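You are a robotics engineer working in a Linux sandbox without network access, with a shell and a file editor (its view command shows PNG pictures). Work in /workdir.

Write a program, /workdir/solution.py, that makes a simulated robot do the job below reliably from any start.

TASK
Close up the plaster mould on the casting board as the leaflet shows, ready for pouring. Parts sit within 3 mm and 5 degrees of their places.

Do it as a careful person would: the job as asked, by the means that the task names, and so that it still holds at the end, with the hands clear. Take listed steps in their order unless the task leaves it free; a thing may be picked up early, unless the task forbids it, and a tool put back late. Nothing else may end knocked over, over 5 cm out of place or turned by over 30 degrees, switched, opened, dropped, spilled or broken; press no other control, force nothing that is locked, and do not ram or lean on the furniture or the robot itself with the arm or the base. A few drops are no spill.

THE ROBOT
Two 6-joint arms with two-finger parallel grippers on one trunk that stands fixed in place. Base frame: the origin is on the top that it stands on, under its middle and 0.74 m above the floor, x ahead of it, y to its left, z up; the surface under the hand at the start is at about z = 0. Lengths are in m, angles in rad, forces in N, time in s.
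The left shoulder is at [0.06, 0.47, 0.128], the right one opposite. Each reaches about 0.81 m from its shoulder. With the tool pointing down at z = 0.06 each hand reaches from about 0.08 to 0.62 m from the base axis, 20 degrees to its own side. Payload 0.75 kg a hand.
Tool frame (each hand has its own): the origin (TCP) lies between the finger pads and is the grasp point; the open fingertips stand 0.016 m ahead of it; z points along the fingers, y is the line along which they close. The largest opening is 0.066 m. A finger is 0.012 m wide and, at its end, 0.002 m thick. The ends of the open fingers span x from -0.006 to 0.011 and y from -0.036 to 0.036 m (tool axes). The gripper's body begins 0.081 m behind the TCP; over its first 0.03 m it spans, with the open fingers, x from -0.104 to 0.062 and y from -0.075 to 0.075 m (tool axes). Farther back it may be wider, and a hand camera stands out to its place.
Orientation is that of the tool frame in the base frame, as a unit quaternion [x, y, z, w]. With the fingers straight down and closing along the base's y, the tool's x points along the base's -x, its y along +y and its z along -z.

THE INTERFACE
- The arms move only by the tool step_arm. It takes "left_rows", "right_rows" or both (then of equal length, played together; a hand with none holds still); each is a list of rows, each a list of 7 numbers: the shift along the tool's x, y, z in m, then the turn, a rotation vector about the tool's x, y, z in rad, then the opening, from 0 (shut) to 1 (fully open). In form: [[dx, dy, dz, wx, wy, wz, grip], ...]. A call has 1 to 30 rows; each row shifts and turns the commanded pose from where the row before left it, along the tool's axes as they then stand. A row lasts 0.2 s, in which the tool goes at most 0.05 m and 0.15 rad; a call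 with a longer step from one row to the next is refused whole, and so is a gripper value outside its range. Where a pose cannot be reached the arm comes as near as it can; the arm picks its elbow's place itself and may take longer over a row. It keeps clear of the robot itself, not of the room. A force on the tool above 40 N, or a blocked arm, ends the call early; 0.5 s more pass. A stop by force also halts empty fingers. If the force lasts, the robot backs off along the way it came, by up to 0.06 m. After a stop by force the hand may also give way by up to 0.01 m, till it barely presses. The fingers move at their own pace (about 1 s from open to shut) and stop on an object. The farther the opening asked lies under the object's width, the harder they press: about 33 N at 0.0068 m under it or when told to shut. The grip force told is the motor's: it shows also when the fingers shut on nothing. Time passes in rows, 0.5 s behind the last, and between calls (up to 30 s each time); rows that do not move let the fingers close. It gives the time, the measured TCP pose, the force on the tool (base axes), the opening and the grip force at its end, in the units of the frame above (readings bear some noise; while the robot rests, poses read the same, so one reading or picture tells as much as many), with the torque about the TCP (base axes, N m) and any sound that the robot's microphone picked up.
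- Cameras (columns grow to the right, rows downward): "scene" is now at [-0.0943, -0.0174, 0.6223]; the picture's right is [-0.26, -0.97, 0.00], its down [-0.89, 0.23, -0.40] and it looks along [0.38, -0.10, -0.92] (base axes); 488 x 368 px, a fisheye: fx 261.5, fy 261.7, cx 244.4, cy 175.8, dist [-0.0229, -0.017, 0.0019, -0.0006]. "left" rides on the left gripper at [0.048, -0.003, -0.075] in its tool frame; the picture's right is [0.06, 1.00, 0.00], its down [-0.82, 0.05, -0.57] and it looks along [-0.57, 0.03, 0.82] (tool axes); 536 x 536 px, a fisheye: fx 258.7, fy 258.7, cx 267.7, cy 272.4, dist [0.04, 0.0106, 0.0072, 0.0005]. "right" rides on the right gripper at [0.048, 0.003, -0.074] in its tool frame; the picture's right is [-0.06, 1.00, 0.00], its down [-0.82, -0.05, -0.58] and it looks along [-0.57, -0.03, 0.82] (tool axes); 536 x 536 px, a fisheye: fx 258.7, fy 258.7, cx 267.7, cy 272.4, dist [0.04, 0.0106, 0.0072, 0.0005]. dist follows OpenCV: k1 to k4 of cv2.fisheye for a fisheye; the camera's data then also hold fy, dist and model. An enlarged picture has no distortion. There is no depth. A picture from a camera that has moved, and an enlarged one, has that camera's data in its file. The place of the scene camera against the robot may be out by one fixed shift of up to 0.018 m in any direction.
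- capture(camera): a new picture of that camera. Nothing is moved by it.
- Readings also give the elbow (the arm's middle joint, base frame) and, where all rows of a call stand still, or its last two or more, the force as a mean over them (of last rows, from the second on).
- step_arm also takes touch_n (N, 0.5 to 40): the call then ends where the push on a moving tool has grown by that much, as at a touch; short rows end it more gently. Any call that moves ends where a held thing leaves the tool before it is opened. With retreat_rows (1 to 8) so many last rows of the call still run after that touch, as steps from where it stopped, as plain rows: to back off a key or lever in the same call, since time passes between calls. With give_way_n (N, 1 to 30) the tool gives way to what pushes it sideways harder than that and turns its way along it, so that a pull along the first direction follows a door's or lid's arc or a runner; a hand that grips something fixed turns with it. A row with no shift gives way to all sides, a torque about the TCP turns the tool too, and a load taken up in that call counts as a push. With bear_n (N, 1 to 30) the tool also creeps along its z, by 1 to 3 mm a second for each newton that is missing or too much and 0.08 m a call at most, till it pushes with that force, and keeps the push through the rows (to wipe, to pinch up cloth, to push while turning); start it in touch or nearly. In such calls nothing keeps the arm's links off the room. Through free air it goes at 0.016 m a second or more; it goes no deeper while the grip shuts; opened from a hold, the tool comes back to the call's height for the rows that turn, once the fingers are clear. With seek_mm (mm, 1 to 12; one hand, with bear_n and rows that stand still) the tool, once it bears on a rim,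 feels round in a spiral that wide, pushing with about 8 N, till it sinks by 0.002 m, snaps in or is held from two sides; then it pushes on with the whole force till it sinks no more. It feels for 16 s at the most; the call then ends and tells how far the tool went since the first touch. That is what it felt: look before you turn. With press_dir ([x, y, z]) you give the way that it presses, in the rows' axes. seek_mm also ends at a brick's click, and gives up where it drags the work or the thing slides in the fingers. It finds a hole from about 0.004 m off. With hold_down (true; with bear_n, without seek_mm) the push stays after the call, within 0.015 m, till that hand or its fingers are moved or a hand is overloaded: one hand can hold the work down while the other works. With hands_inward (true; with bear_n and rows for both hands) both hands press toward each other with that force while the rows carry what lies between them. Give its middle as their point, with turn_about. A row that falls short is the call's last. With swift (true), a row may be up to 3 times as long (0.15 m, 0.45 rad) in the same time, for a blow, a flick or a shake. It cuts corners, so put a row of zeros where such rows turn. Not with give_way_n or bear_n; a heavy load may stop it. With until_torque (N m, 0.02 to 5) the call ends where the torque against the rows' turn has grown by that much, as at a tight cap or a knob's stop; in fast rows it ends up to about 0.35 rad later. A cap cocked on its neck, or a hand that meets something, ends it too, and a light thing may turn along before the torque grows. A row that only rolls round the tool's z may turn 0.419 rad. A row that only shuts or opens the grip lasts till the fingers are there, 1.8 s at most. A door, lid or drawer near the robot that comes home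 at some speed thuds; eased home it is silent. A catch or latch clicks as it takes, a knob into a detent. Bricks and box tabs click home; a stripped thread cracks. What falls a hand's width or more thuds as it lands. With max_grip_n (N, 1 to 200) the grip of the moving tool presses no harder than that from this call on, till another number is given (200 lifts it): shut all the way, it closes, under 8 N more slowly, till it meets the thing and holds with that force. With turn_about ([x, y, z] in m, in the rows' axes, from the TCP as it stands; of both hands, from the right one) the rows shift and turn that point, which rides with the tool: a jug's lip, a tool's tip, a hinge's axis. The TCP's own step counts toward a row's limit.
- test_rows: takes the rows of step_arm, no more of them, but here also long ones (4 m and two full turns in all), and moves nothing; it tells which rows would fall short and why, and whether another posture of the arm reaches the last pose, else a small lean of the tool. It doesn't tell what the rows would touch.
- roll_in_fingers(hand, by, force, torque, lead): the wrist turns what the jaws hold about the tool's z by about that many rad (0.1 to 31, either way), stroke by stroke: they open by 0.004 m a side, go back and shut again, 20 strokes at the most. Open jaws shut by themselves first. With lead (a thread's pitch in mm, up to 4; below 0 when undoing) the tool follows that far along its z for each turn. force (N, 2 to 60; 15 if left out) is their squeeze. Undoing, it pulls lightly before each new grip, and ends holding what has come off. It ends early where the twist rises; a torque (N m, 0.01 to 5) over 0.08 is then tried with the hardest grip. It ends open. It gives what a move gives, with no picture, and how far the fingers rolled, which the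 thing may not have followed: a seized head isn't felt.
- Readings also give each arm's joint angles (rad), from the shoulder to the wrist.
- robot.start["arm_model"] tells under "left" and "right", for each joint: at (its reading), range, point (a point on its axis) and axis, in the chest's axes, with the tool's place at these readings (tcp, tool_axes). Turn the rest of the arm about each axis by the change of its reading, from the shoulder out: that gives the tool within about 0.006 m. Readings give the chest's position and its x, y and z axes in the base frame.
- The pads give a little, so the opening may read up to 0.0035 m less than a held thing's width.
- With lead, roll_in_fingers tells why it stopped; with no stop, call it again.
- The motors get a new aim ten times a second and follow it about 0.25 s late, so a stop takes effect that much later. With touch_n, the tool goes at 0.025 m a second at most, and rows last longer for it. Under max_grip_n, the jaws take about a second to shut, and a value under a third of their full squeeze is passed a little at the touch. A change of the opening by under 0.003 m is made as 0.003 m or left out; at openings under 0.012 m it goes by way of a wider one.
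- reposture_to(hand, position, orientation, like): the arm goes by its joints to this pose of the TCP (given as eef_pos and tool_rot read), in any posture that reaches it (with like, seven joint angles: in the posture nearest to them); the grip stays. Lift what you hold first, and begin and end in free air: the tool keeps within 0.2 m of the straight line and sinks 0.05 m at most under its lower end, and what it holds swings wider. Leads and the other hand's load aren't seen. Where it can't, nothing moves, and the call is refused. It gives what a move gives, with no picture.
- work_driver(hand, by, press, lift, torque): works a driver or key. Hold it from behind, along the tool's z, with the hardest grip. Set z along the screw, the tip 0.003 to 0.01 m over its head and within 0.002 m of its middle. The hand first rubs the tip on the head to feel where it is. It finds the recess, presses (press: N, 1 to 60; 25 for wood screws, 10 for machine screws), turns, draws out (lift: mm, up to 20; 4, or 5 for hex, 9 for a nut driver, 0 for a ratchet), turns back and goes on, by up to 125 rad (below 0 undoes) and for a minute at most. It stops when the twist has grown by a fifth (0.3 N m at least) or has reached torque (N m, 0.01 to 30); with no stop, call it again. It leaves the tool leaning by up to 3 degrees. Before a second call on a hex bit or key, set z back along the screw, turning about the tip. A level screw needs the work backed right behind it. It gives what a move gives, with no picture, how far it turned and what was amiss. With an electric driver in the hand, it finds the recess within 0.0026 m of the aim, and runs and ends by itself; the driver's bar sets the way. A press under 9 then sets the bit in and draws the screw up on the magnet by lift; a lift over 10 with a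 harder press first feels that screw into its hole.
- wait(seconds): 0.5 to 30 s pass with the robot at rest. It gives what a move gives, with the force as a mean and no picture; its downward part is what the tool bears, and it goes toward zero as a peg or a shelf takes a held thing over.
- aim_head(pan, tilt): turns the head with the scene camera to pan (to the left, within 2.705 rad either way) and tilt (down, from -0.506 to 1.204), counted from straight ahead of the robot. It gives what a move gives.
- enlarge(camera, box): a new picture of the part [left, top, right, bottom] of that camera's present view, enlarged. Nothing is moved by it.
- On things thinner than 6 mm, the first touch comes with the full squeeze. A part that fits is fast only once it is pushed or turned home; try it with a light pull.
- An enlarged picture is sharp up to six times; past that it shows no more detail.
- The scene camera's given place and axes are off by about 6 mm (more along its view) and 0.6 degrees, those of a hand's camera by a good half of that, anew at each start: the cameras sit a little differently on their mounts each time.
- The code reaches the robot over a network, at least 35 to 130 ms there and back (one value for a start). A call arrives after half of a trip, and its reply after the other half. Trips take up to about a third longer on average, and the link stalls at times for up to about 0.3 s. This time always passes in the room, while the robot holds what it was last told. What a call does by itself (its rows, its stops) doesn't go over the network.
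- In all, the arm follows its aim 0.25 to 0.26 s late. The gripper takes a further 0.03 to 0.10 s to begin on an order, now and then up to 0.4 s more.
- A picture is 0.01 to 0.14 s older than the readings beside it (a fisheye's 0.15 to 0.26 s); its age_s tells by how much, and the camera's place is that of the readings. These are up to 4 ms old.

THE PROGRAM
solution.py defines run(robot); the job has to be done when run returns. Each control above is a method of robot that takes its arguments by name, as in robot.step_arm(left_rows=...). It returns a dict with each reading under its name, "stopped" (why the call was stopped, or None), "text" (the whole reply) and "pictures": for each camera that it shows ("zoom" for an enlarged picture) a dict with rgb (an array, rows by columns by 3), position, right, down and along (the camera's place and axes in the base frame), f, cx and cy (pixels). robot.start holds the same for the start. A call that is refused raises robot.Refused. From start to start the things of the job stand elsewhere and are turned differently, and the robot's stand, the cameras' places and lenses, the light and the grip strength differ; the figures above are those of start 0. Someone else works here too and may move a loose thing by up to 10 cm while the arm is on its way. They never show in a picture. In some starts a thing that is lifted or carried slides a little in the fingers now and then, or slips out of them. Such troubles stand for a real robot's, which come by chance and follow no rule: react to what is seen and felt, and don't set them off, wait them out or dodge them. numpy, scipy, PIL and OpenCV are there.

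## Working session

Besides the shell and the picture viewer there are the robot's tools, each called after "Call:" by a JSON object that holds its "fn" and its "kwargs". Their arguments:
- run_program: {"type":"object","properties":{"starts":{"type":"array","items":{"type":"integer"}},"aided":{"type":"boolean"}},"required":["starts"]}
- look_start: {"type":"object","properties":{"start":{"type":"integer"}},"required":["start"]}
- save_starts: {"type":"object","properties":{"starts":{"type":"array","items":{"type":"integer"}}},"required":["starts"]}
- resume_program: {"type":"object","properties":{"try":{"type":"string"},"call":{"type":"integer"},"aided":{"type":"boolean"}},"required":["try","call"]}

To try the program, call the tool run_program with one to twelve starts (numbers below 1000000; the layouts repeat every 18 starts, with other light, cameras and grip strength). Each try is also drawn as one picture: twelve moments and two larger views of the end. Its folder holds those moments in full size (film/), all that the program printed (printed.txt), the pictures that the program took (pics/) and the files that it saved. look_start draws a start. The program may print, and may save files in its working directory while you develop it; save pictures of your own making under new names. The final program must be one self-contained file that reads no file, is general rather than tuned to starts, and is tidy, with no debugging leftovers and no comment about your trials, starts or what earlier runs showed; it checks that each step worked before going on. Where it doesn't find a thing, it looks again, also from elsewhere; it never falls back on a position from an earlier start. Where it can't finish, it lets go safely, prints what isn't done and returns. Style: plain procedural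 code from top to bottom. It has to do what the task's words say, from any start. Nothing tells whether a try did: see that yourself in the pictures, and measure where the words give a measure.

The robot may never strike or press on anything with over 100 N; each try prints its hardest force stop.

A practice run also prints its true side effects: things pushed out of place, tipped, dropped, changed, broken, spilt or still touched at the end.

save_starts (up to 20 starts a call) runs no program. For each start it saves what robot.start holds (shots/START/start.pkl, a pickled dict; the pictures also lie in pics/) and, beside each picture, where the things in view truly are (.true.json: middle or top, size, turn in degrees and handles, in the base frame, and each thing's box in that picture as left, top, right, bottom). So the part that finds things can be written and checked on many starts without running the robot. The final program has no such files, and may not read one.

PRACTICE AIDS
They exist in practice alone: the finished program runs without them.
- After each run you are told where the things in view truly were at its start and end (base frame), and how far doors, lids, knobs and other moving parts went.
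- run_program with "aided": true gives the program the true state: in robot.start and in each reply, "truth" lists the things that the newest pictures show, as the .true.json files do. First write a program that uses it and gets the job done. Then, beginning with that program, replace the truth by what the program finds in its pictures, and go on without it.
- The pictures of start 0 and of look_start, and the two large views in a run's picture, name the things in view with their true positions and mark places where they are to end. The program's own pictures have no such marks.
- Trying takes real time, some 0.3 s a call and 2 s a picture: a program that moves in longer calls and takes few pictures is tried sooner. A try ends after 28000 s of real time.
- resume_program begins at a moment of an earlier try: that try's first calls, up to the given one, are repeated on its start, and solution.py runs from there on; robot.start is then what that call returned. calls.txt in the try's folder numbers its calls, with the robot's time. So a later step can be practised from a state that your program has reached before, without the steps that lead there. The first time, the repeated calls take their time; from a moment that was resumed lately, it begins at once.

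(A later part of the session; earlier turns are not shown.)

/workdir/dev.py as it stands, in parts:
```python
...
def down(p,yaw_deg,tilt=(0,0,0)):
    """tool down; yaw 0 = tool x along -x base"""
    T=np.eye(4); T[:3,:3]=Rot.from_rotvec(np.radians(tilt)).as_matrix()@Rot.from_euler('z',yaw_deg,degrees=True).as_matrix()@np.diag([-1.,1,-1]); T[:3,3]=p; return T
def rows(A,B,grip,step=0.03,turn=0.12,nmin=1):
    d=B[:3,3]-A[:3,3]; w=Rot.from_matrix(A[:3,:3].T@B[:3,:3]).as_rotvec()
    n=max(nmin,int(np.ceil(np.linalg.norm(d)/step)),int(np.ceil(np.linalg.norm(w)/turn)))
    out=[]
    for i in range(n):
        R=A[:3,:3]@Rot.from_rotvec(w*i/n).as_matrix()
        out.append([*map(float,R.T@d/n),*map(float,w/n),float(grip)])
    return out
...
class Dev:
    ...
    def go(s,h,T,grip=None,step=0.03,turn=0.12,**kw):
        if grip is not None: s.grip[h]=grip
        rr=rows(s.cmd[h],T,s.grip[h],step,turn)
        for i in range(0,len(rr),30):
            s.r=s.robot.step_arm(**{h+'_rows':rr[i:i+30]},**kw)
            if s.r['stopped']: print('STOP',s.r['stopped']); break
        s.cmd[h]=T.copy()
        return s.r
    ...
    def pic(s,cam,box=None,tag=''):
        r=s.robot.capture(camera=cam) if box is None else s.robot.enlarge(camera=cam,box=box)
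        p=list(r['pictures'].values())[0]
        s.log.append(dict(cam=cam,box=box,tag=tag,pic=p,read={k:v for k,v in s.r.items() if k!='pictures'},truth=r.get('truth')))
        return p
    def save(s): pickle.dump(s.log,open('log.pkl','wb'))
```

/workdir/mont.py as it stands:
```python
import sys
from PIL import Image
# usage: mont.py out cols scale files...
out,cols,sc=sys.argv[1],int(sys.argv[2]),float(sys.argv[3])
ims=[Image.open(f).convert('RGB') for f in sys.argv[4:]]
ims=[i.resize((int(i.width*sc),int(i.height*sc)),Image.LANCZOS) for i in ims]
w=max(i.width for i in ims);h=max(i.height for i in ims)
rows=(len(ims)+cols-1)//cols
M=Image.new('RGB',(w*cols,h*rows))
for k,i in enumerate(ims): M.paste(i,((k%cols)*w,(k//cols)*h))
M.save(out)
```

View /workdir/tmp/a.png

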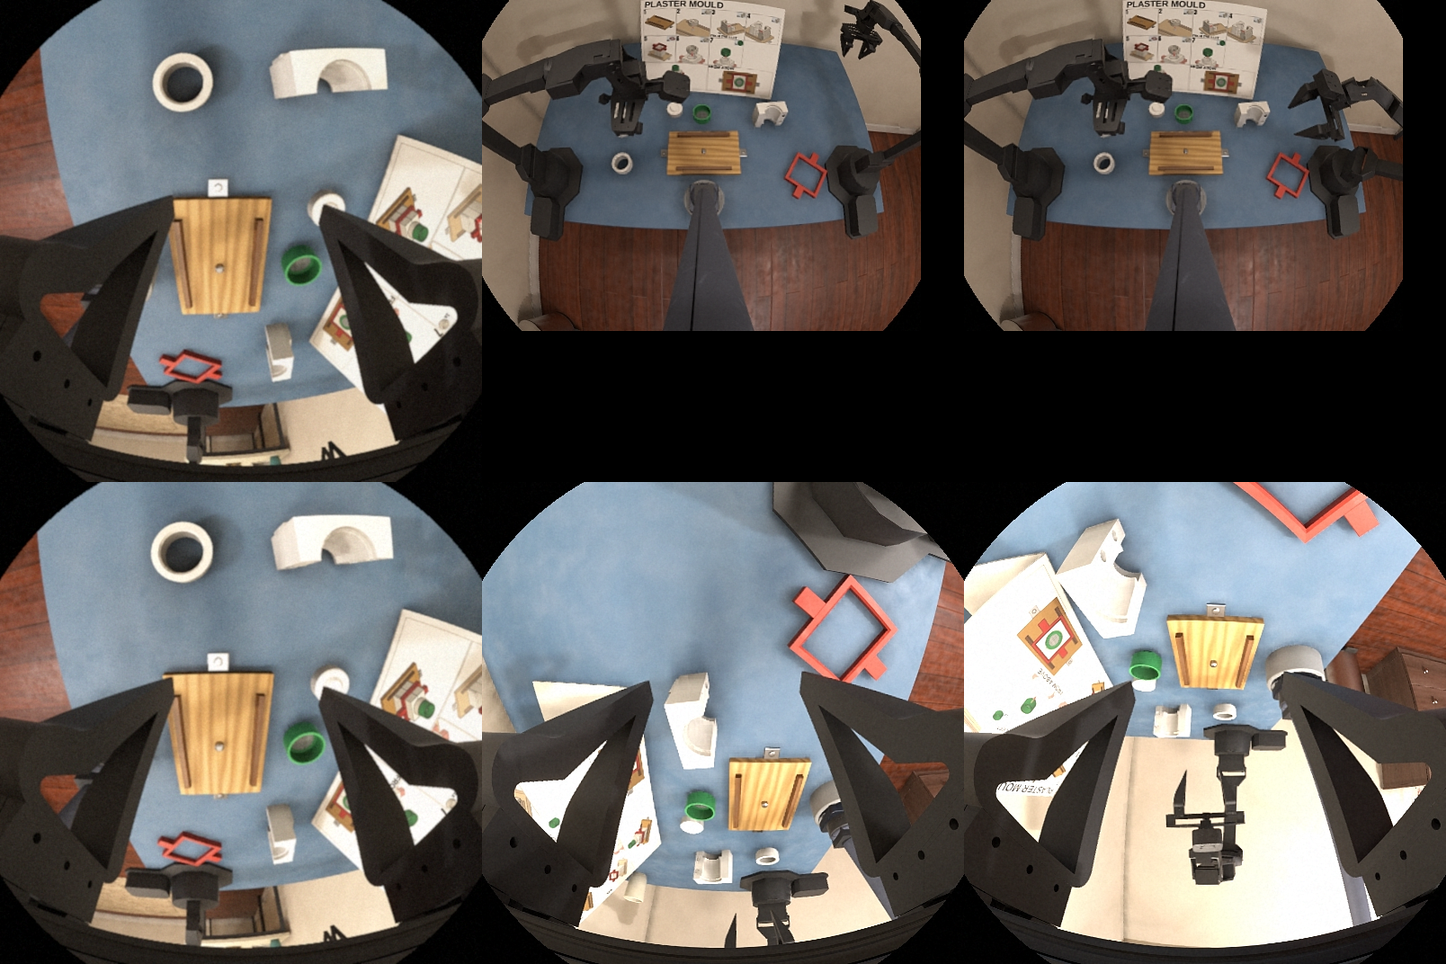

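```bash
cd /workdir; cat > solution.py <<'EOF'
import sys; sys.path.insert(0,'/workdir')
from dev import *
def run(robot):
    D=Dev(robot); h='left'
    D.go(h,down([0.2,0.25,0.2],-90))
    def test(Ts):
        rr=[];A=D.cmd[h]
        for B in Ts:
            rr+=rows(A,B,1,10,10); A=B
        return robot.test_rows(**{h+'_rows':rr})['text']
    print(test([down([0.14,0.15,0.2],-90),down([0.14,0.05,0.15],-90)]))
    for yaw in (0,-45,-90,-135,-180,-225,45):
      for p in ([0.115,0.0,0.03],[0.115,0.0,0.12],[0.115,0.06,0.08],[0.16,0,0.1]):
        print(yaw,p,test([down([0.2,0.25,0.2],(yaw-90)/2),down([0.2,0.25,0.2],yaw),down([0.2,0.0,0.14],yaw),down(p,yaw)]))
    D.go(h,down([0.14,0.15,0.2],-90))
    D.go(h,down([0.14,0.05,0.15],-90)); print(D.r['text'])
EOF
```

```text
(no output)
```

Call:
{"fn": "run_program", "kwargs": {"starts": [4], "aided": true}}

```text
start 4: the program ran to its end; ended at 9 s after 32 calls; force stops 0; side effects: none; picture: runs/005_start4/film.png
truly, at the start (base frame, m): plaster foot piece middle [0.282, 0.087, 0.011], turned -97.0 degrees; mould half middle [0.249, -0.194, 0.039], turned 7.0 degrees; mould half middle [0.24, 0.248, 0.039], turned 104.0 degrees; red keeper frame middle [0.068, -0.295, 0.007], turned 146.0 degrees; pouring collar middle [0.105, 0.23, 0.013], turned 78.0 degrees; green cup sieve middle [0.256, 0.004, 0.017], turned 96.0 degrees; slip-cast beaker middle [0.52, 0.49, 0.048], turned -90.0 degrees; plaster mould leaflet middle [0.445, -0.021, 0.133], turned -97.0 degrees
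truly, at the end (base frame, m): plaster foot piece middle [0.282, 0.087, 0.011], turned -97.0 degrees; mould half middle [0.249, -0.194, 0.039], turned 7.0 degrees; mould half middle [0.24, 0.248, 0.039], turned 104.0 degrees; red keeper frame middle [0.068, -0.295, 0.007], turned 146.0 degrees; pouring collar middle [0.105, 0.23, 0.013], turned 78.0 degrees; green cup sieve middle [0.256, 0.004, 0.017], turned 96.0 degrees; plaster mould leaflet middle [0.445, -0.021, 0.133], turned -97.0 degrees
base axes)
-225 [0.115, 0.06, 0.08] left hand would fall short: row 4 (row 4: the arm would meet the robot's body; short by 0.071 m and 0.0 rad; no clear posture reaches the last pose from here; it does with the tool turned by [-0.192, 0.192, 0.0] rad about the base axes)
-225 [0.16, 0, 0.1] left hand would fall short: row 4 (row 4: the arm would meet the robot's body; short by 0.016 m and 0.0 rad; no clear posture reaches the last pose from here; it does with the tool turned by [-0.262, 0.0, 0.0] rad about the base axes)
45 [0.115, 0.0, 0.03] left hand would fall short: row 4 (row 4: the arm would meet the robot's body; short by 0.092 m and 0.0 rad; no clear posture reaches the last pose from here; it does with the tool turned by [-0.367, 0.367, 0.0] rad about the base axes)
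45 [0.115, 0.0, 0.12] left hand would fall short: row 4 (row 4: the arm would meet the robot's body; short by 0.059 m and 0.0 rad; no clear posture reaches the last pose from here; it does with the tool turned by [-0.367, 0.367, 0.0] rad about the base axes)
45 [0.115, 0.06, 0.08] left hand would fall short: row 4 (row 4: the arm would meet the robot's body; short by 0.07 m and 0.0 rad; no clear posture reaches the last pose from here; it does with the tool turned by [-0.192, 0.192, 0.0] rad about the base axes)
45 [0.16, 0, 0.1] left hand would fall short: row 4 (row 4: the arm would meet the robot's body; short by 0.016 m and 0.0 rad; no clear posture reaches the last pose from here; it does with the tool turned by [-0.262, 0.0, 0.0] rad about the base axes)
time_s: 9.3
left_eef_pos: [0.1423, 0.1355, 0.1857]
left_tool_rot: [0.707, 0.707, 0.009, -0.004]
left_ft_force: [-1.8, 5.9, -1.8]
left_moment: [0.07, 0.04, -0.1]
left_width: 0.066
left_gripper_force: 0.0
left_joint angles: [1.335, -0.028, 0.0, 1.747, -0.01, 1.442, -0.236]
left_elbow: [0.072, 0.4199, 0.4301]
left hand out of reach, approached as far as the arm can: row 1 (row 1: the arm would meet the robot's body; short by 0.007 m and 0.0 rad)
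right_eef_pos: [0.3951, -0.4694, 0.2026]
right_tool_rot: [0.002, 1.0, 0.0, -0.009]
right_ft_force: [-1.2, 0.4, -0.9]
right_moment: [0.01, -0.01, -0.01]
right_width: 0.066
right_gripper_force: 0.0
right_joint angles: [0.002, -0.065, 0.0, 1.731, 0.0, 1.492, 0.005]
right_elbow: [0.0999, -0.4699, 0.4309]
left joints allow a turn about the tool's z of: [0.0, -3.142]
chest position: [-0.0, -0.0001, 0.1279]
chest axes: [[1.0, 0.0, 0.0], [0.0, 1.0, 0.0], [0.0, 0.0, 1.0]]
head pan, tilt: [0.0, 1.1]
```

```bash
cd /workdir; cat $(ls -d runs/* | tail -1)/printed.txt | grep -v "^right" | cut -c1-330
```

```text
left hand would fall short: row 2 (row 2: the arm would meet the robot's body; short by 0.096 m and 0.0 rad; no clear posture reaches the last pose from here; it does with the tool turned by [0.0, 0.262, 0.0] rad about the base axes)
0 [0.115, 0.0, 0.03] left hand would fall short: row 4 (row 4: the arm would meet the robot's body; short by 0.094 m and 0.0 rad; no clear posture reaches the last pose from here; it does with the tool turned by [-0.367, 0.367, 0.0] rad about the base axes)
0 [0.115, 0.0, 0.12] left hand would fall short: row 4 (row 4: the arm would meet the robot's body; short by 0.06 m and 0.0 rad; no clear posture reaches the last pose from here; it does with the tool turned by [-0.367, 0.367, 0.0] rad about the base axes)
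0 [0.115, 0.06, 0.08] left hand would fall short: row 4 (row 4: the arm would meet the robot's body; short by 0.074 m and 0.0 rad; no clear posture reaches the last pose from here; it does with the tool turned by [-0.192, 0.192, 0.0] rad about the base axes)
0 [0.16, 0, 0.1] left hand would fall short: row 4 (row 4: the arm would meet the robot's body; short by 0.016 m and 0.0 rad; no clear posture reaches the last pose from here; it does with the tool turned by [-0.262, 0.0, 0.0] rad about the base axes)
-45 [0.115, 0.0, 0.03] left hand would fall short: row 4 (row 4: the arm would meet the robot's body; short by 0.089 m and 0.0 rad; no clear posture reaches the last pose from here; it does with the tool turned by [-0.367, 0.367, 0.0] rad about the base axes)
-45 [0.115, 0.0, 0.12] left hand would fall short: row 4 (row 4: the arm would meet the robot's body; short by 0.057 m and 0.0 rad; no clear posture reaches the last pose from here; it does with the tool turned by [-0.367, 0.367, 0.0] rad about the base axes)
-45 [0.115, 0.06, 0.08] left hand would fall short: row 4 (row 4: the arm would meet the robot's body; short by 0.069 m and 0.0 rad; no clear posture reaches the last pose from here; it does with the tool turned by [-0.192, 0.192, 0.0] rad about the base axes)
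-45 [0.16, 0, 0.1] left hand would fall short: row 4 (row 4: the arm would meet the robot's body; short by 0.013 m and 0.0 rad; no clear posture reaches the last pose from here; it does with the tool turned by [-0.192, 0.192, 0.0] rad about the base axes)
-90 [0.115, 0.0, 0.03] left hand would fall short: row 4 (row 4: the arm would meet the robot's body; short by 0.089 m and 0.0 rad; no clear posture reaches the last pose from here; it does with the tool turned by [0.0, 0.524, 0.0] rad about the base axes)
-90 [0.115, 0.0, 0.12] left hand would fall short: row 4 (row 4: the arm would meet the robot's body; short by 0.057 m and 0.0 rad; no clear posture reaches the last pose from here; it does with the tool turned by [0.0, 0.524, 0.0] rad about the base axes)
-90 [0.115, 0.06, 0.08] left hand would fall short: row 4 (row 4: the arm would meet the robot's body; short by 0.069 m and 0.0 rad; no clear posture reaches the last pose from here; it does with the tool turned by [0.0, 0.262, 0.0] rad about the base axes)
-90 [0.16, 0, 0.1] left hand would fall short: row 4 (row 4: the arm would meet the robot's body; short by 0.014 m and 0.0 rad; no clear posture reaches the last pose from here; it does with the tool turned by [0.0, 0.262, 0.0] rad about the base axes)
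-135 [0.115, 0.0, 0.03] left hand would fall short: row 4 (row 4: the arm would meet the robot's body; short by 0.089 m and 0.0 rad; no clear posture reaches the last pose from here; it does with the tool turned by [0.367, 0.367, 0.0] rad about the base axes)
-135 [0.115, 0.0, 0.12] left hand would fall short: row 4 (row 4: the arm would meet the robot's body; short by 0.057 m and 0.0 rad; no clear posture reaches the last pose from here; it does with the tool turned by [-0.367, 0.367, 0.0] rad about the base axes)
-135 [0.115, 0.06, 0.08] left hand would fall short: row 4 (row 4: the arm would meet the robot's body; short by 0.069 m and 0.0 rad; no clear posture reaches the last pose from here; it does with the tool turned by [-0.192, 0.192, 0.0] rad about the base axes)
-135 [0.16, 0, 0.1] left hand would fall short: row 4 (row 4: the arm would meet the robot's body; short by 0.013 m and 0.0 rad; no clear posture reaches the last pose from here; it does with the tool turned by [0.192, 0.192, 0.0] rad about the base axes)
-180 [0.115, 0.0, 0.03] left hand would fall short: row 4 (row 4: the arm would meet the robot's body; short by 0.094 m and 0.0 rad; no clear posture reaches the last pose from here; it does with the tool turned by [-0.367, 0.367, 0.0] rad about the base axes)
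-180 [0.115, 0.0, 0.12] left hand would fall short: row 4 (row 4: the arm would meet the robot's body; short by 0.06 m and 0.0 rad; no clear posture reaches the last pose from here; it does with the tool turned by [-0.367, 0.367, 0.0] rad about the base axes)
-180 [0.115, 0.06, 0.08] left hand would fall short: row 4 (row 4: the arm would meet the robot's body; short by 0.074 m and 0.0 rad; no clear posture reaches the last pose from here; it does with the tool turned by [-0.192, 0.192, 0.0] rad about the base axes)
-180 [0.16, 0, 0.1] left hand would fall short: row 4 (row 4: the arm would meet the robot's body; short by 0.016 m and 0.0 rad; no clear posture reaches the last pose from here; it does with the tool turned by [-0.262, 0.0, 0.0] rad about the base axes)
-225 [0.115, 0.0, 0.03] left hand would fall short: row 4 (row 4: the arm would meet the robot's body; short by 0.092 m and 0.0 rad; no clear posture reaches the last pose from here; it does with the tool turned by [-0.367, 0.367, 0.0] rad about the base axes)
-225 [0.115, 0.0, 0.12] left hand would fall short: row 4 (row 4: the arm would meet the robot's body; short by 0.059 m and 0.0 rad; no clear posture reaches the last pose from here; it does with the tool turned by [-0.367, 0.367, 0.0] rad about the base axes)
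-225 [0.115, 0.06, 0.08] left hand would fall short: row 4 (row 4: the arm would meet the robot's body; short by 0.071 m and 0.0 rad; no clear posture reaches the last pose from here; it does with the tool turned by [-0.192, 0.192, 0.0] rad about the base axes)
-225 [0.16, 0, 0.1] left hand would fall short: row 4 (row 4: the arm would meet the robot's body; short by 0.016 m and 0.0 rad; no clear posture reaches the last pose from here; it does with the tool turned by [-0.262, 0.0, 0.0] rad about the base axes)
45 [0.115, 0.0, 0.03] left hand would fall short: row 4 (row 4: the arm would meet the robot's body; short by 0.092 m and 0.0 rad; no clear posture reaches the last pose from here; it does with the tool turned by [-0.367, 0.367, 0.0] rad about the base axes)
45 [0.115, 0.0, 0.12] left hand would fall short: row 4 (row 4: the arm would meet the robot's body; short by 0.059 m and 0.0 rad; no clear posture reaches the last pose from here; it does with the tool turned by [-0.367, 0.367, 0.0] rad about the base axes)
45 [0.115, 0.06, 0.08] left hand would fall short: row 4 (row 4: the arm would meet the robot's body; short by 0.07 m and 0.0 rad; no clear posture reaches the last pose from here; it does with the tool turned by [-0.192, 0.192, 0.0] rad about the base axes)
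45 [0.16, 0, 0.1] left hand would fall short: row 4 (row 4: the arm would meet the robot's body; short by 0.016 m and 0.0 rad; no clear posture reaches the last pose from here; it does with the tool turned by [-0.262, 0.0, 0.0] rad about the base axes)
time_s: 9.3
left_eef_pos: [0.1423, 0.1355, 0.1857]
left_tool_rot: [0.707, 0.707, 0.009, -0.004]
left_ft_force: [-1.8, 5.9, -1.8]
left_moment: [0.07, 0.04, -0.1]
left_width: 0.066
left_gripper_force: 0.0
left_joint angles: [1.335, -0.028, 0.0, 1.747, -0.01, 1.442, -0.236]
left_elbow: [0.072, 0.4199, 0.4301]
left hand out of reach, approached as far as the arm can: row 1 (row 1: the arm would meet the robot's body; short by 0.007 m and 0.0 rad)
left joints allow a turn about the tool's z of: [0.0, -3.142]
chest position: [-0.0, -0.0001, 0.1279]
chest axes: [[1.0, 0.0, 0.0], [0.0, 1.0, 0.0], [0.0, 0.0, 1.0]]
head pan, tilt: [0.0, 1.1]
```

```bash
cd /workdir; cat > solution.py <<'EOF'
import sys,re; sys.path.insert(0,'/workdir')
from dev import *
def run(robot):
    D=Dev(robot); h='left'
    D.go(h,down([0.25,0.2,0.2],-90))
    def test(Ts,g=1):
        rr=[];A=D.cmd[h]
        for B in Ts:
            rr+=rows(A,B,g,10,10); A=B
        return robot.test_rows(**{h+'_rows':rr})['text']
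    out=[]
    def probe(az,z,yaw,tilt,g=1,r0=0.3):
        u=np.array([np.cos(np.radians(az)),np.sin(np.radians(az)),0])
        A=down(u*r0+[0,0,z],yaw,tilt); B=down(u*0.0+[0,0,z],yaw,tilt)
        t=test([down([0.25,0.2,0.2],yaw,tilt),A,B],g)
        m=re.search(r"row 3 \(row 3: ([^;]*); short by ([\d.]+) m and ([\d.]+) rad",t)
        out.append((az,z,yaw,tilt,g,t))
        return (m.group(2)+('' if 'body' in m.group(1) else '*')) if m else '  ?  '
    for tl in (0,10,20,30,40,50,60):
        print('tiltY',tl,[probe(0,z,-90,(0,tl,0)) for z in (0.0,0.02,0.04,0.06,0.08,0.1,0.12,0.14,0.18,0.25)])
    for yaw in (0,-45,-90,-135,-180):
        print('yaw',yaw,[probe(0,z,yaw,(0,30,0)) for z in (0.0,0.02,0.04,0.06,0.08,0.1,0.12,0.14,0.18,0.25)])
    print('closed',[probe(0,z,-90,(0,30,0),0) for z in (0.0,0.02,0.04,0.06,0.08,0.1,0.12,0.14,0.18,0.25)])
    for az in (-30,0,15,30,45,60):
        print('az',az,[probe(az,z,-90,(0,0,0),1,0.26) for z in (0.0,0.02,0.04,0.06,0.08,0.1,0.12,0.14,0.18,0.25)])
    for az in (75,90,105):
        print('az',az,[probe(az,z,-90,(0,0,0),1,0.24) for z in (0.0,0.02,0.04,0.06,0.08,0.1,0.12,0.14,0.18,0.25)])
    for tl in (-10,-20,-30,-45,-60,-75):
        print('tiltX',tl,[probe(0,z,-90,(tl,0,0)) for z in (0.0,0.02,0.04,0.06,0.08,0.1,0.12,0.14,0.18,0.25)])
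    pickle.dump(out,open('probe.pkl','wb'))
EOF
```

```text
(no output)
```

Call:
{"fn": "run_program", "kwargs": {"starts": [4], "aided": true}}

```text
start 4: the program ran to its end; ended at 39 s after 281 calls; force stops 0; side effects: none; picture: runs/006_start4/film.png
truly, at the start (base frame, m): plaster foot piece middle [0.282, 0.087, 0.011], turned -97.0 degrees; mould half middle [0.249, -0.194, 0.039], turned 7.0 degrees; mould half middle [0.24, 0.248, 0.039], turned 104.0 degrees; red keeper frame middle [0.068, -0.295, 0.007], turned 146.0 degrees; pouring collar middle [0.105, 0.23, 0.013], turned 78.0 degrees; green cup sieve middle [0.256, 0.004, 0.017], turned 96.0 degrees; slip-cast beaker middle [0.52, 0.49, 0.048], turned -90.0 degrees; plaster mould leaflet middle [0.445, -0.021, 0.133], turned -97.0 degrees
truly, at the end (base frame, m): plaster foot piece middle [0.282, 0.087, 0.011], turned -97.0 degrees; mould half middle [0.249, -0.194, 0.039], turned 7.0 degrees; mould half middle [0.24, 0.248, 0.039], turned 104.0 degrees; red keeper frame middle [0.068, -0.295, 0.007], turned 146.0 degrees; pouring collar middle [0.105, 0.23, 0.013], turned 78.0 degrees; green cup sieve middle [0.256, 0.004, 0.017], turned 96.0 degrees; plaster mould leaflet middle [0.445, -0.021, 0.133], turned -97.0 degrees; slip-cast beaker middle [0.52, 0.49, 0.048], turned -90.0 degrees
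 '0.103', '0.103', '  ?  ', '  ?  ']
tiltY 30 ['0.086', '0.089', '0.087', '0.068', '0.068', '0.068', '0.068', '  ?  ', '  ?  ', '  ?  ']
tiltY 40 ['0.086', '0.089', '0.07', '0.068', '  ?  ', '  ?  ', '  ?  ', '  ?  ', '  ?  ', '  ?  ']
tiltY 50 ['  ?  ', '  ?  ', '  ?  ', '  ?  ', '  ?  ', '  ?  ', '  ?  ', '  ?  ', '  ?  ', '  ?  ']
tiltY 60 ['  ?  ', '  ?  ', '  ?  ', '  ?  ', '  ?  ', '  ?  ', '  ?  ', '  ?  ', '  ?  ', '  ?  ']
yaw 0 ['0.069', '0.069', '0.069', '0.068', '0.068', '0.068', '0.07', '  ?  ', '  ?  ', '  ?  ']
yaw -45 ['0.081', '0.085', '0.085', '0.072', '0.072', '0.072', '0.074', '  ?  ', '  ?  ', '  ?  ']
yaw -90 ['0.086', '0.089', '0.087', '0.068', '0.068', '0.068', '0.068', '  ?  ', '  ?  ', '  ?  ']
yaw -135 ['0.076', '0.078', '0.079', '0.072', '0.072', '0.072', '0.074', '  ?  ', '  ?  ', '  ?  ']
yaw -180 ['0.069', '0.069', '0.069', '0.068', '0.068', '0.068', '0.07', '  ?  ', '  ?  ', '  ?  ']
closed ['0.086', '0.089', '0.087', '0.068', '0.068', '0.068', '0.068', '  ?  ', '  ?  ', '  ?  ']
az -30 ['  ?  ', '  ?  ', '  ?  ', '  ?  ', '  ?  ', '  ?  ', '  ?  ', '  ?  ', '  ?  ', '  ?  ']
az 0 ['0.169', '0.169', '0.169', '0.17', '0.17', '0.171', '0.171', '0.171', '0.171', '0.172']
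az 15 ['0.164', '0.165', '0.165', '0.165', '0.165', '0.165', '0.167', '0.168', '0.169', '0.169']
az 30 ['0.172', '0.171', '0.171', '0.171', '0.174', '0.174', '0.174', '0.174', '0.174', '0.176']
az 45 ['0.193', '0.195', '0.195', '0.195', '0.195', '0.195', '0.196', '0.197', '0.197', '0.199']
az 60 ['0.241', '0.241', '0.242', '0.242', '0.242', '0.242', '0.244', '0.245', '0.245', '0.247']
az 75 ['  ?  ', '  ?  ', '  ?  ', '  ?  ', '  ?  ', '  ?  ', '  ?  ', '  ?  ', '  ?  ', '  ?  ']
az 90 ['  ?  ', '  ?  ', '  ?  ', '  ?  ', '  ?  ', '  ?  ', '  ?  ', '  ?  ', '  ?  ', '  ?  ']
az 105 ['  ?  ', '  ?  ', '  ?  ', '  ?  ', '  ?  ', '  ?  ', '  ?  ', '  ?  ', '  ?  ', '  ?  ']
tiltX -10 ['0.16', '0.161', '0.161', '0.161', '0.161', '0.161', '0.162', '0.162', '0.162', '0.164']
tiltX -20 ['0.152', '0.152', '0.154', '0.154', '0.154', '0.154', '0.154', '0.155', '0.155', '0.156']
tiltX -30 ['0.143', '0.143', '0.145', '0.146', '0.146', '0.146', '0.147', '0.147', '0.147', '0.149']
tiltX -45 ['0.137', '0.137', '0.138', '0.135', '0.136', '0.136', '0.136', '0.136', '0.138', '0.139']
tiltX -60 ['0.13', '0.131', '0.131', '0.13', '0.13', '0.13', '0.13', '0.131', '0.131', '0.133']
tiltX -75 ['0.132*', '0.126', '0.125', '0.125', '0.125', '0.126', '0.126', '0.126', '0.126', '0.127']
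```

```bash
cd /workdir; cat $(ls -d runs/* | tail -1)/printed.txt | tr -d "'," | head -18
```

```text
tiltY 0 [0.169 0.169 0.169 0.17 0.17 0.17 0.17 0.17 0.171   ?  ]
tiltY 10 [0.135 0.135 0.135 0.134 0.134 0.136 0.136 0.136 0.136   ?  ]
tiltY 20 [0.098 0.099 0.1 0.102 0.102 0.102 0.103 0.103   ?     ?  ]
tiltY 30 [0.086 0.089 0.087 0.068 0.068 0.068 0.068   ?     ?     ?  ]
tiltY 40 [0.086 0.089 0.07 0.068   ?     ?     ?     ?     ?     ?  ]
tiltY 50 [  ?     ?     ?     ?     ?     ?     ?     ?     ?     ?  ]
tiltY 60 [  ?     ?     ?     ?     ?     ?     ?     ?     ?     ?  ]
yaw 0 [0.069 0.069 0.069 0.068 0.068 0.068 0.07   ?     ?     ?  ]
yaw -45 [0.081 0.085 0.085 0.072 0.072 0.072 0.074   ?     ?     ?  ]
yaw -90 [0.086 0.089 0.087 0.068 0.068 0.068 0.068   ?     ?     ?  ]
yaw -135 [0.076 0.078 0.079 0.072 0.072 0.072 0.074   ?     ?     ?  ]
yaw -180 [0.069 0.069 0.069 0.068 0.068 0.068 0.07   ?     ?     ?  ]
closed [0.086 0.089 0.087 0.068 0.068 0.068 0.068   ?     ?     ?  ]
az -30 [  ?     ?     ?     ?     ?     ?     ?     ?     ?     ?  ]
az 0 [0.169 0.169 0.169 0.17 0.17 0.171 0.171 0.171 0.171 0.172]
az 15 [0.164 0.165 0.165 0.165 0.165 0.165 0.167 0.168 0.169 0.169]
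az 30 [0.172 0.171 0.171 0.171 0.174 0.174 0.174 0.174 0.174 0.176]
az 45 [0.193 0.195 0.195 0.195 0.195 0.195 0.196 0.197 0.197 0.199]
```

```bash
cd /workdir; cat > solution.py <<'EOF'
import sys,re; sys.path.insert(0,'/workdir')
from dev import *
def run(robot):
    D=Dev(robot)
    for h,sg in (('left',1),('right',-1)):
        def P(q1,r,z): return [0.06+r*np.cos(q1),sg*(0.47-r*np.sin(q1)),z]
        D.go(h,down(P(0.9,0.3,0.2),-sg*52))
        def test(Ts,g=1):
            rr=[];A=D.cmd[h]
            for B in Ts:
                rr+=rows(A,B,g,10,10); A=B
            t=robot.test_rows(**{h+'_rows':rr})['text']
            return t.replace('would fall short','').replace('the arm would','').replace('reaches the last pose from here','').replace('rad about the base axes','')
        for r,z in ((0.3,0.05),(0.2,0.1),(0.42,0.1)):
          for q1 in (1.3,1.4,1.57,1.7,1.85,2.1):
            print(h,r,z,q1,test([down(P(1.2,r,z),-sg*70),down(P(q1,r,z),-sg*np.degrees(q1))]))
EOF
```

```text
(no output)
```

Call:
{"fn": "run_program", "kwargs": {"starts": [4], "aided": true}}

```text
start 4: the program ran to its end; ended at 10 s after 38 calls; force stops 0; side effects: none; picture: runs/007_start4/film.png
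truly, at the start (base frame, m): plaster foot piece middle [0.282, 0.087, 0.011], turned -97.0 degrees; mould half middle [0.249, -0.194, 0.039], turned 7.0 degrees; mould half middle [0.24, 0.248, 0.039], turned 104.0 degrees; red keeper frame middle [0.068, -0.295, 0.007], turned 146.0 degrees; pouring collar middle [0.105, 0.23, 0.013], turned 78.0 degrees; green cup sieve middle [0.256, 0.004, 0.017], turned 96.0 degrees; slip-cast beaker middle [0.52, 0.49, 0.048], turned -90.0 degrees; plaster mould leaflet middle [0.445, -0.021, 0.133], turned -97.0 degrees
truly, at the end (base frame, m): plaster foot piece middle [0.282, 0.087, 0.011], turned -97.0 degrees; mould half middle [0.249, -0.194, 0.039], turned 7.0 degrees; mould half middle [0.24, 0.248, 0.039], turned 104.0 degrees; red keeper frame middle [0.068, -0.295, 0.007], turned 146.0 degrees; pouring collar middle [0.105, 0.23, 0.013], turned 78.0 degrees; green cup sieve middle [0.256, 0.004, 0.017], turned 96.0 degrees; plaster mould leaflet middle [0.445, -0.021, 0.133], turned -97.0 degrees; slip-cast beaker middle [0.52, 0.49, 0.048], turned -90.0 degrees
 the robot's body; short by 0.208 m and 0.489 rad; no clear posture )
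left 0.42 0.1 2.1 left hand : row 2 (row 2:  meet the robot's body; short by 0.304 m and 0.733 rad; no clear posture )
right 0.3 0.05 1.3 every row is in reach
right 0.3 0.05 1.4 right hand : row 2 (row 2:  meet the robot's body; short by 0.017 m and 0.052 rad; no clear posture ; it does with the tool turned by [-0.157, 0.209, 0.0] )
right 0.3 0.05 1.57 right hand : row 2 (row 2:  meet the robot's body; short by 0.067 m and 0.227 rad; no clear posture ; it does with the tool turned by [0.0, 0.524, 0.0] )
right 0.3 0.05 1.7 right hand : row 2 (row 2:  meet the robot's body; short by 0.105 m and 0.349 rad; no clear posture )
right 0.3 0.05 1.85 right hand : row 2 (row 2:  meet the robot's body; short by 0.148 m and 0.489 rad; no clear posture )
right 0.3 0.05 2.1 right hand : row 2 (row 2:  meet the robot's body; short by 0.216 m and 0.733 rad; no clear posture )
right 0.2 0.1 1.3 every row is in reach
right 0.2 0.1 1.4 right hand : row 2 (row 2:  meet the robot's body; short by 0.012 m and 0.052 rad; no clear posture ; it does with the tool turned by [-0.157, 0.209, 0.0] )
right 0.2 0.1 1.57 right hand : row 2 (row 2:  meet the robot's body; short by 0.046 m and 0.227 rad; no clear posture ; it does with the tool turned by [0.0, 0.262, 0.0] )
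right 0.2 0.1 1.7 right hand : row 2 (row 2:  meet the robot's body; short by 0.071 m and 0.349 rad; no clear posture ; it does with the tool turned by [-0.07, 0.524, 0.0] )
right 0.2 0.1 1.85 right hand : row 2 (row 2:  meet the robot's body; short by 0.1 m and 0.506 rad; no clear posture )
right 0.2 0.1 2.1 right hand : row 2 (row 2:  meet the robot's body; short by 0.145 m and 0.733 rad; no clear posture )
right 0.42 0.1 1.3 every row is in reach
right 0.42 0.1 1.4 right hand : row 2 (row 2:  meet the robot's body; short by 0.025 m and 0.052 rad; no clear posture ; it does with the tool turned by [-0.157, 0.209, 0.0] )
right 0.42 0.1 1.57 right hand : row 2 (row 2:  meet the robot's body; short by 0.095 m and 0.209 rad; no clear posture ; it does with the tool turned by [0.0, 0.524, 0.0] )
right 0.42 0.1 1.7 right hand : row 2 (row 2:  meet the robot's body; short by 0.148 m and 0.332 rad; no clear posture )
right 0.42 0.1 1.85 right hand : row 2 (row 2:  meet the robot's body; short by 0.208 m and 0.489 rad; no clear posture )
right 0.42 0.1 2.1 right hand : row 2 (row 2:  meet the robot's body; short by 0.304 m and 0.733 rad; no clear posture )
```

```bash
cd /workdir; cat $(ls -d runs/* | tail -1)/printed.txt | tr -d "'," | head -22 | cut -c1-200
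```

```text
left 0.3 0.05 1.3 every row is in reach
left 0.3 0.05 1.4 left hand : row 2 (row 2:  meet the robots body; short by 0.017 m and 0.052 rad; no clear posture ; it does with the tool turned by [-0.052 0.262 0.0] )
left 0.3 0.05 1.57 left hand : row 2 (row 2:  meet the robots body; short by 0.067 m and 0.227 rad; no clear posture ; it does with the tool turned by [0.0 0.524 0.0] )
left 0.3 0.05 1.7 left hand : row 2 (row 2:  meet the robots body; short by 0.106 m and 0.349 rad; no clear posture )
left 0.3 0.05 1.85 left hand : row 2 (row 2:  meet the robots body; short by 0.148 m and 0.489 rad; no clear posture )
left 0.3 0.05 2.1 left hand : row 2 (row 2:  meet the robots body; short by 0.216 m and 0.733 rad; no clear posture )
left 0.2 0.1 1.3 every row is in reach
left 0.2 0.1 1.4 left hand : row 2 (row 2:  meet the robots body; short by 0.012 m and 0.052 rad; no clear posture ; it does with the tool turned by [-0.052 0.262 0.0] )
left 0.2 0.1 1.57 left hand : row 2 (row 2:  meet the robots body; short by 0.046 m and 0.227 rad; no clear posture ; it does with the tool turned by [0.0 0.262 0.0] )
left 0.2 0.1 1.7 left hand : row 2 (row 2:  meet the robots body; short by 0.071 m and 0.349 rad; no clear posture ; it does with the tool turned by [0.07 0.524 0.0] )
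left 0.2 0.1 1.85 left hand : row 2 (row 2:  meet the robots body; short by 0.1 m and 0.506 rad; no clear posture )
left 0.2 0.1 2.1 left hand : row 2 (row 2:  meet the robots body; short by 0.145 m and 0.733 rad; no clear posture )
left 0.42 0.1 1.3 every row is in reach
left 0.42 0.1 1.4 left hand : row 2 (row 2:  meet the robots body; short by 0.025 m and 0.052 rad; no clear posture ; it does with the tool turned by [-0.052 0.262 0.0] )
left 0.42 0.1 1.57 left hand : row 2 (row 2:  meet the robots body; short by 0.095 m and 0.209 rad; no clear posture ; it does with the tool turned by [0.0 0.524 0.0] )
left 0.42 0.1 1.7 left hand : row 2 (row 2:  meet the robots body; short by 0.149 m and 0.332 rad; no clear posture )
left 0.42 0.1 1.85 left hand : row 2 (row 2:  meet the robots body; short by 0.208 m and 0.489 rad; no clear posture )
left 0.42 0.1 2.1 left hand : row 2 (row 2:  meet the robots body; short by 0.304 m and 0.733 rad; no clear posture )
right 0.3 0.05 1.3 every row is in reach
right 0.3 0.05 1.4 right hand : row 2 (row 2:  meet the robots body; short by 0.017 m and 0.052 rad; no clear posture ; it does with the tool turned by [-0.157 0.209 0.0] )
right 0.3 0.05 1.57 right hand : row 2 (row 2:  meet the robots body; short by 0.067 m and 0.227 rad; no clear posture ; it does with the tool turned by [0.0 0.524 0.0] )
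right 0.3 0.05 1.7 right hand : row 2 (row 2:  meet the robots body; short by 0.105 m and 0.349 rad; no clear posture )
```

```bash
cd /workdir; cat >> dev.py <<'EOF'
def cam_T(p):
    R=np.array([p['right'],p['down'],p['along']],float).T
    U,_,V=np.linalg.svd(R); T=np.eye(4); T[:3,:3]=U@V; T[:3,3]=p['position']; return T
def proj_cam(p,X):
    X=np.atleast_2d(X)
    if 'dist' in p:
        r=np.hypot(X[:,0],X[:,1])+1e-12; th=np.arctan2(r,X[:,2]); k=p['dist']
        s=th*(1+k[0]*th**2+k[1]*th**4+k[2]*th**6+k[3]*th**8)/r
    else: s=1/X[:,2]
    return np.c_[p['f']*X[:,0]*s+p['cx'],p.get('fy',p['f'])*X[:,1]*s+p['cy']]
def proj(p,X,T=None):
    T=cam_T(p) if T is None else T
    return proj_cam(p,(np.atleast_2d(X)-T[:3,3])@T[:3,:3])
def zoom_at(D,cam,base,c,rad,tag=''):
    T=cam_T(base); c=np.array(c,float)
    pts=c+rad*np.array([T[:3,0],-T[:3,0],T[:3,1],-T[:3,1]])
    uv=proj(base,pts); lo=uv.min(0); hi=uv.max(0); H,W=base['rgb'].shape[:2]
    return D.pic(cam,[int(max(0,lo[0])),int(max(0,lo[1])),int(min(W,hi[0])),int(min(H,hi[1]))],tag)
EOF
cat > solution.py <<'EOF'
import sys,re; sys.path.insert(0,'/workdir')
from dev import *
def run(robot):
    D=Dev(robot)
    D.r=robot.aim_head(pan=0.0,tilt=1.2)
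    b=D.pic('scene')
    for t in robot.start['truth']:
        if t['name'].split()[-1] not in('leaflet','beaker'): zoom_at(D,'scene',b,t['centre'],max(t['size'])*0.7,t['name'])
    zoom_at(D,'scene',b,[0.115,0,0.01],0.13,'board')
    zoom_at(D,'scene',b,[0.115,0.06,0.01],0.08,'board')
    zoom_at(D,'scene',b,[0.115,-0.06,0.01],0.08,'board')
    h='right'
    D.go(h,down([0.2,-0.35,0.22],70))
    D.go(h,down([0.16,-0.1,0.2],75,(20,0,0)))
    D.go(h,down([0.16,-0.03,0.075],78,(40,5,0))); print(D.r['text'][-600:])
    b=D.pic(h)
    zoom_at(D,h,b,[0.24,0.248,0.039],0.075,'half')
    zoom_at(D,h,b,[0.105,0.23,0.013],0.055,'collar')
    zoom_at(D,h,b,[0.256,0.004,0.017],0.055,'sieve')
    zoom_at(D,h,b,[0.282,0.087,0.011],0.055,'foot')
    zoom_at(D,h,b,[0.115,0,0.011],0.06,'pin')
    b=D.pic('scene')
    zoom_at(D,'scene',b,[0.17,-0.09,0.13],0.15,'gripper')
    h='left'
    D.go(h,down([0.25,0.3,0.2],-60))
    D.go(h,down([0.2,0.25,0.17],-90,(-40,0,0)))
    b=D.pic(h)
    zoom_at(D,h,b,[0.16,-0.08,0.12],0.15,'gripper')
    zoom_at(D,h,b,[0.115,0,0.011],0.1,'pin')
    D.save()
EOF
```

```text
(no output)
```

Call:
{"fn": "run_program", "kwargs": {"starts": [22], "aided": true}}

```text
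start 22: the program ran to its end; ended at 16 s after 27 calls; force stops 0; side effects: none; picture: runs/008_start22/film.png
truly, at the start (base frame, m): plaster foot piece middle [0.282, 0.087, 0.011], turned -97.0 degrees; mould half middle [0.249, -0.194, 0.039], turned 7.0 degrees; mould half middle [0.239, 0.248, 0.039], turned 104.0 degrees; red keeper frame middle [0.068, -0.295, 0.007], turned 146.0 degrees; pouring collar middle [0.104, 0.23, 0.013], turned 78.0 degrees; green cup sieve middle [0.256, 0.004, 0.017], turned 96.0 degrees; plaster mould leaflet middle [0.445, -0.021, 0.133], turned -97.0 degrees; slip-cast beaker middle [0.52, 0.49, 0.048], turned -90.0 degrees
truly, at the end (base frame, m): plaster foot piece middle [0.282, 0.087, 0.011], turned -97.0 degrees; mould half middle [0.249, -0.194, 0.039], turned 7.0 degrees; mould half middle [0.239, 0.248, 0.039], turned 104.0 degrees; red keeper frame middle [0.068, -0.295, 0.007], turned 146.0 degrees; pouring collar middle [0.104, 0.23, 0.013], turned 78.0 degrees; green cup sieve middle [0.256, 0.004, 0.017], turned 96.0 degrees; plaster mould leaflet middle [0.445, -0.021, 0.133], turned -97.0 degrees; slip-cast beaker middle [0.52, 0.49, 0.048], turned -90.0 degrees
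joint angles: [0.534, -0.211, 0.0, 1.653, 0.0, 1.716, 0.531]
left_elbow: [0.056, 0.4719, 0.434]
right_eef_pos: [0.1585, -0.0301, 0.0817]
right_tool_rot: [-0.595, 0.724, 0.294, 0.188]
right_ft_force: [-0.4, 1.0, 3.0]
right_moment: [-0.04, 0.08, -0.03]
right_width: 0.0659
right_gripper_force: 0.0
right_joint angles: [1.216, 0.12, 0.0, 2.121, 0.911, 0.387, -0.93]
right_elbow: [0.0931, -0.3811, 0.4189]
right joints allow a turn about the tool's z of: [4.014, -2.094]
chest position: [0.0001, 0.0, 0.1279]
chest axes: [[1.0, 0.0, 0.0], [0.0, 1.0, 0.0], [0.0, 0.0, 1.0]]
head pan, tilt: [-0.002, 1.201]
```

```bash
cd /workdir; P=$(ls -d runs/* | tail -1); echo $P; cd $P/pics; ls *.png | tr '\n' ' '; F=$(ls *.png | tail -12); python3 /workdir/mont.py /workdir/tmp/a.png 4 0.75 $F
```

```text
runs/008_start22
000_left.png 000_right.png 000_scene.png 002_scene.png 003_zoom.png 004_zoom.png 005_zoom.png 006_zoom.png 007_zoom.png 008_zoom.png 009_zoom.png 010_zoom.png 011_zoom.png 016_right.png 017_zoom.png 018_zoom.png 019_zoom.png 020_zoom.png 021_zoom.png 022_scene.png 023_zoom.png 026_left.png 027_zoom.png 029_zoom.png 
```

View /workdir/tmp/a.png

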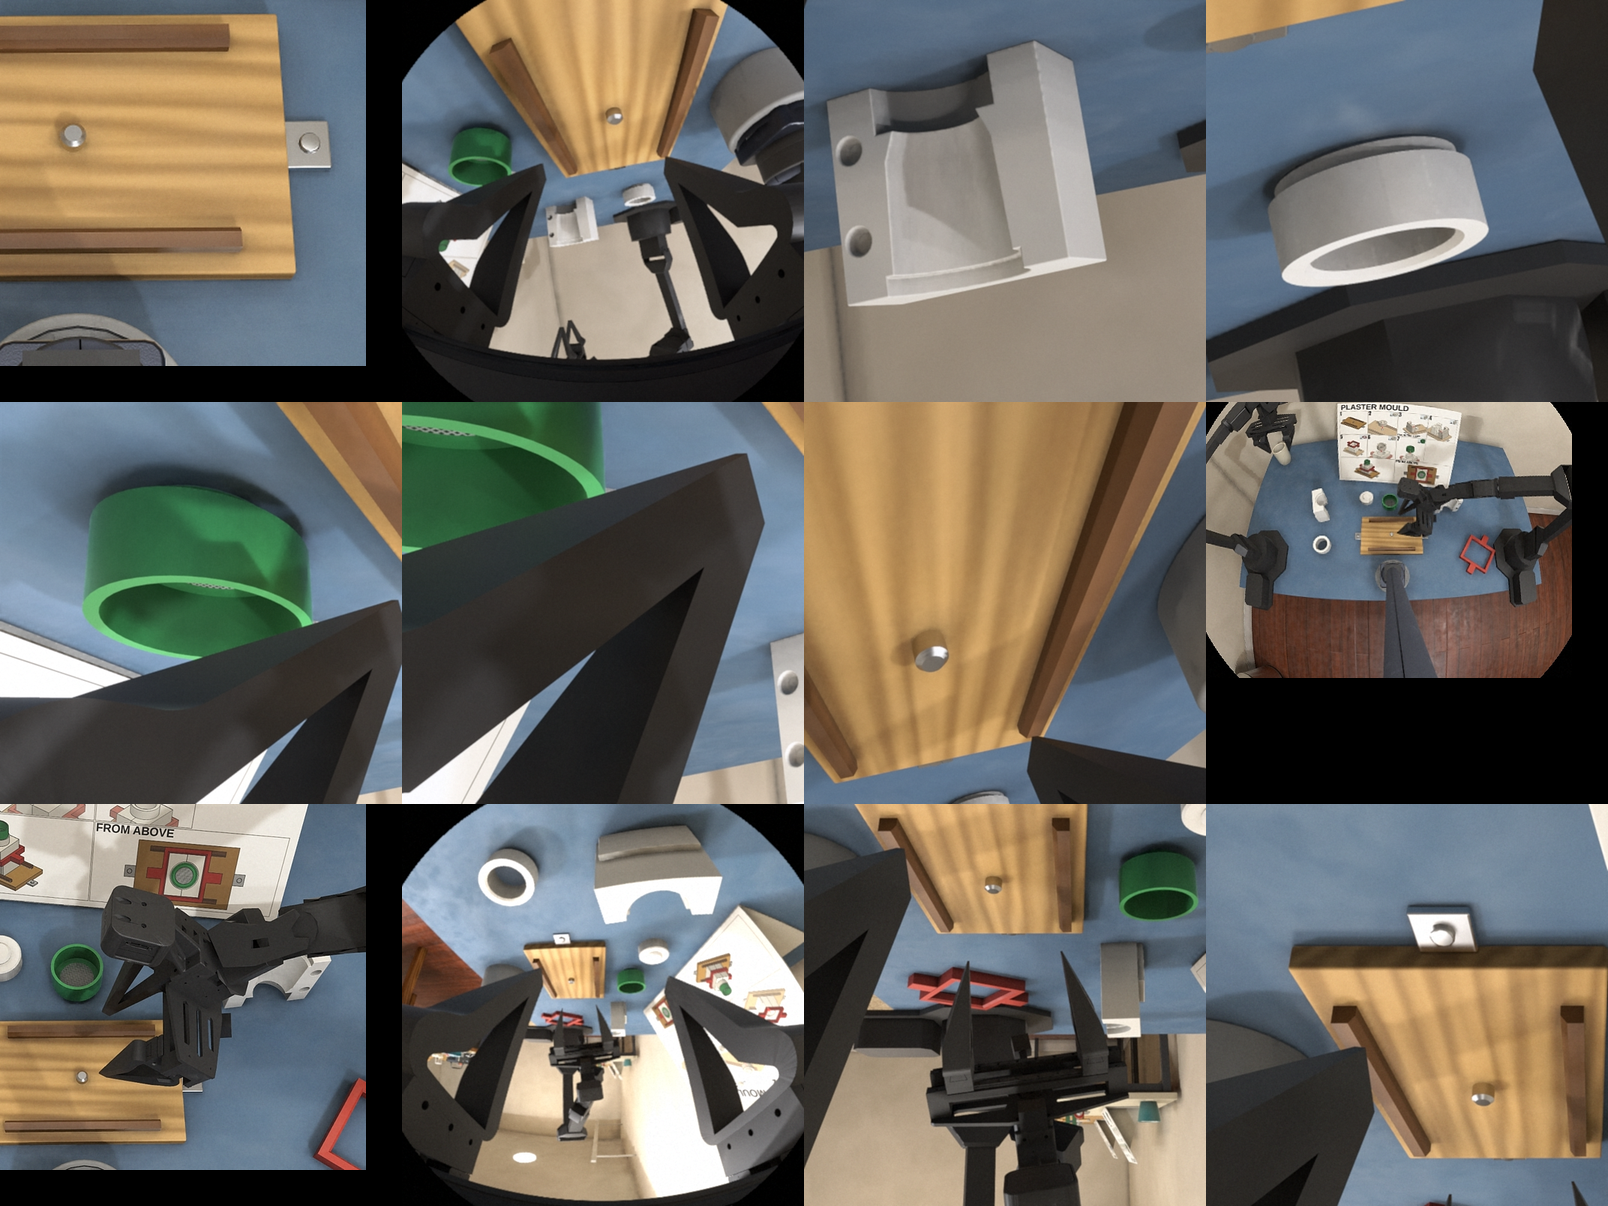

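```bash
cd /workdir; P=runs/008_start22/pics; python3 - <<'EOF'
from PIL import Image
P='/workdir/runs/008_start22/pics/'
M=Image.new('RGB',(1560,1072))
M.paste(Image.open(P+'017_zoom.png').rotate(180).resize((1072,1072),Image.LANCZOS),(0,0))
M.paste(Image.open(P+'004_zoom.png'),(1072,0))
M.paste(Image.open(P+'006_zoom.png'),(1072,500))
M.save('/workdir/tmp/a.png')
EOF
```

```text
(no output)
```

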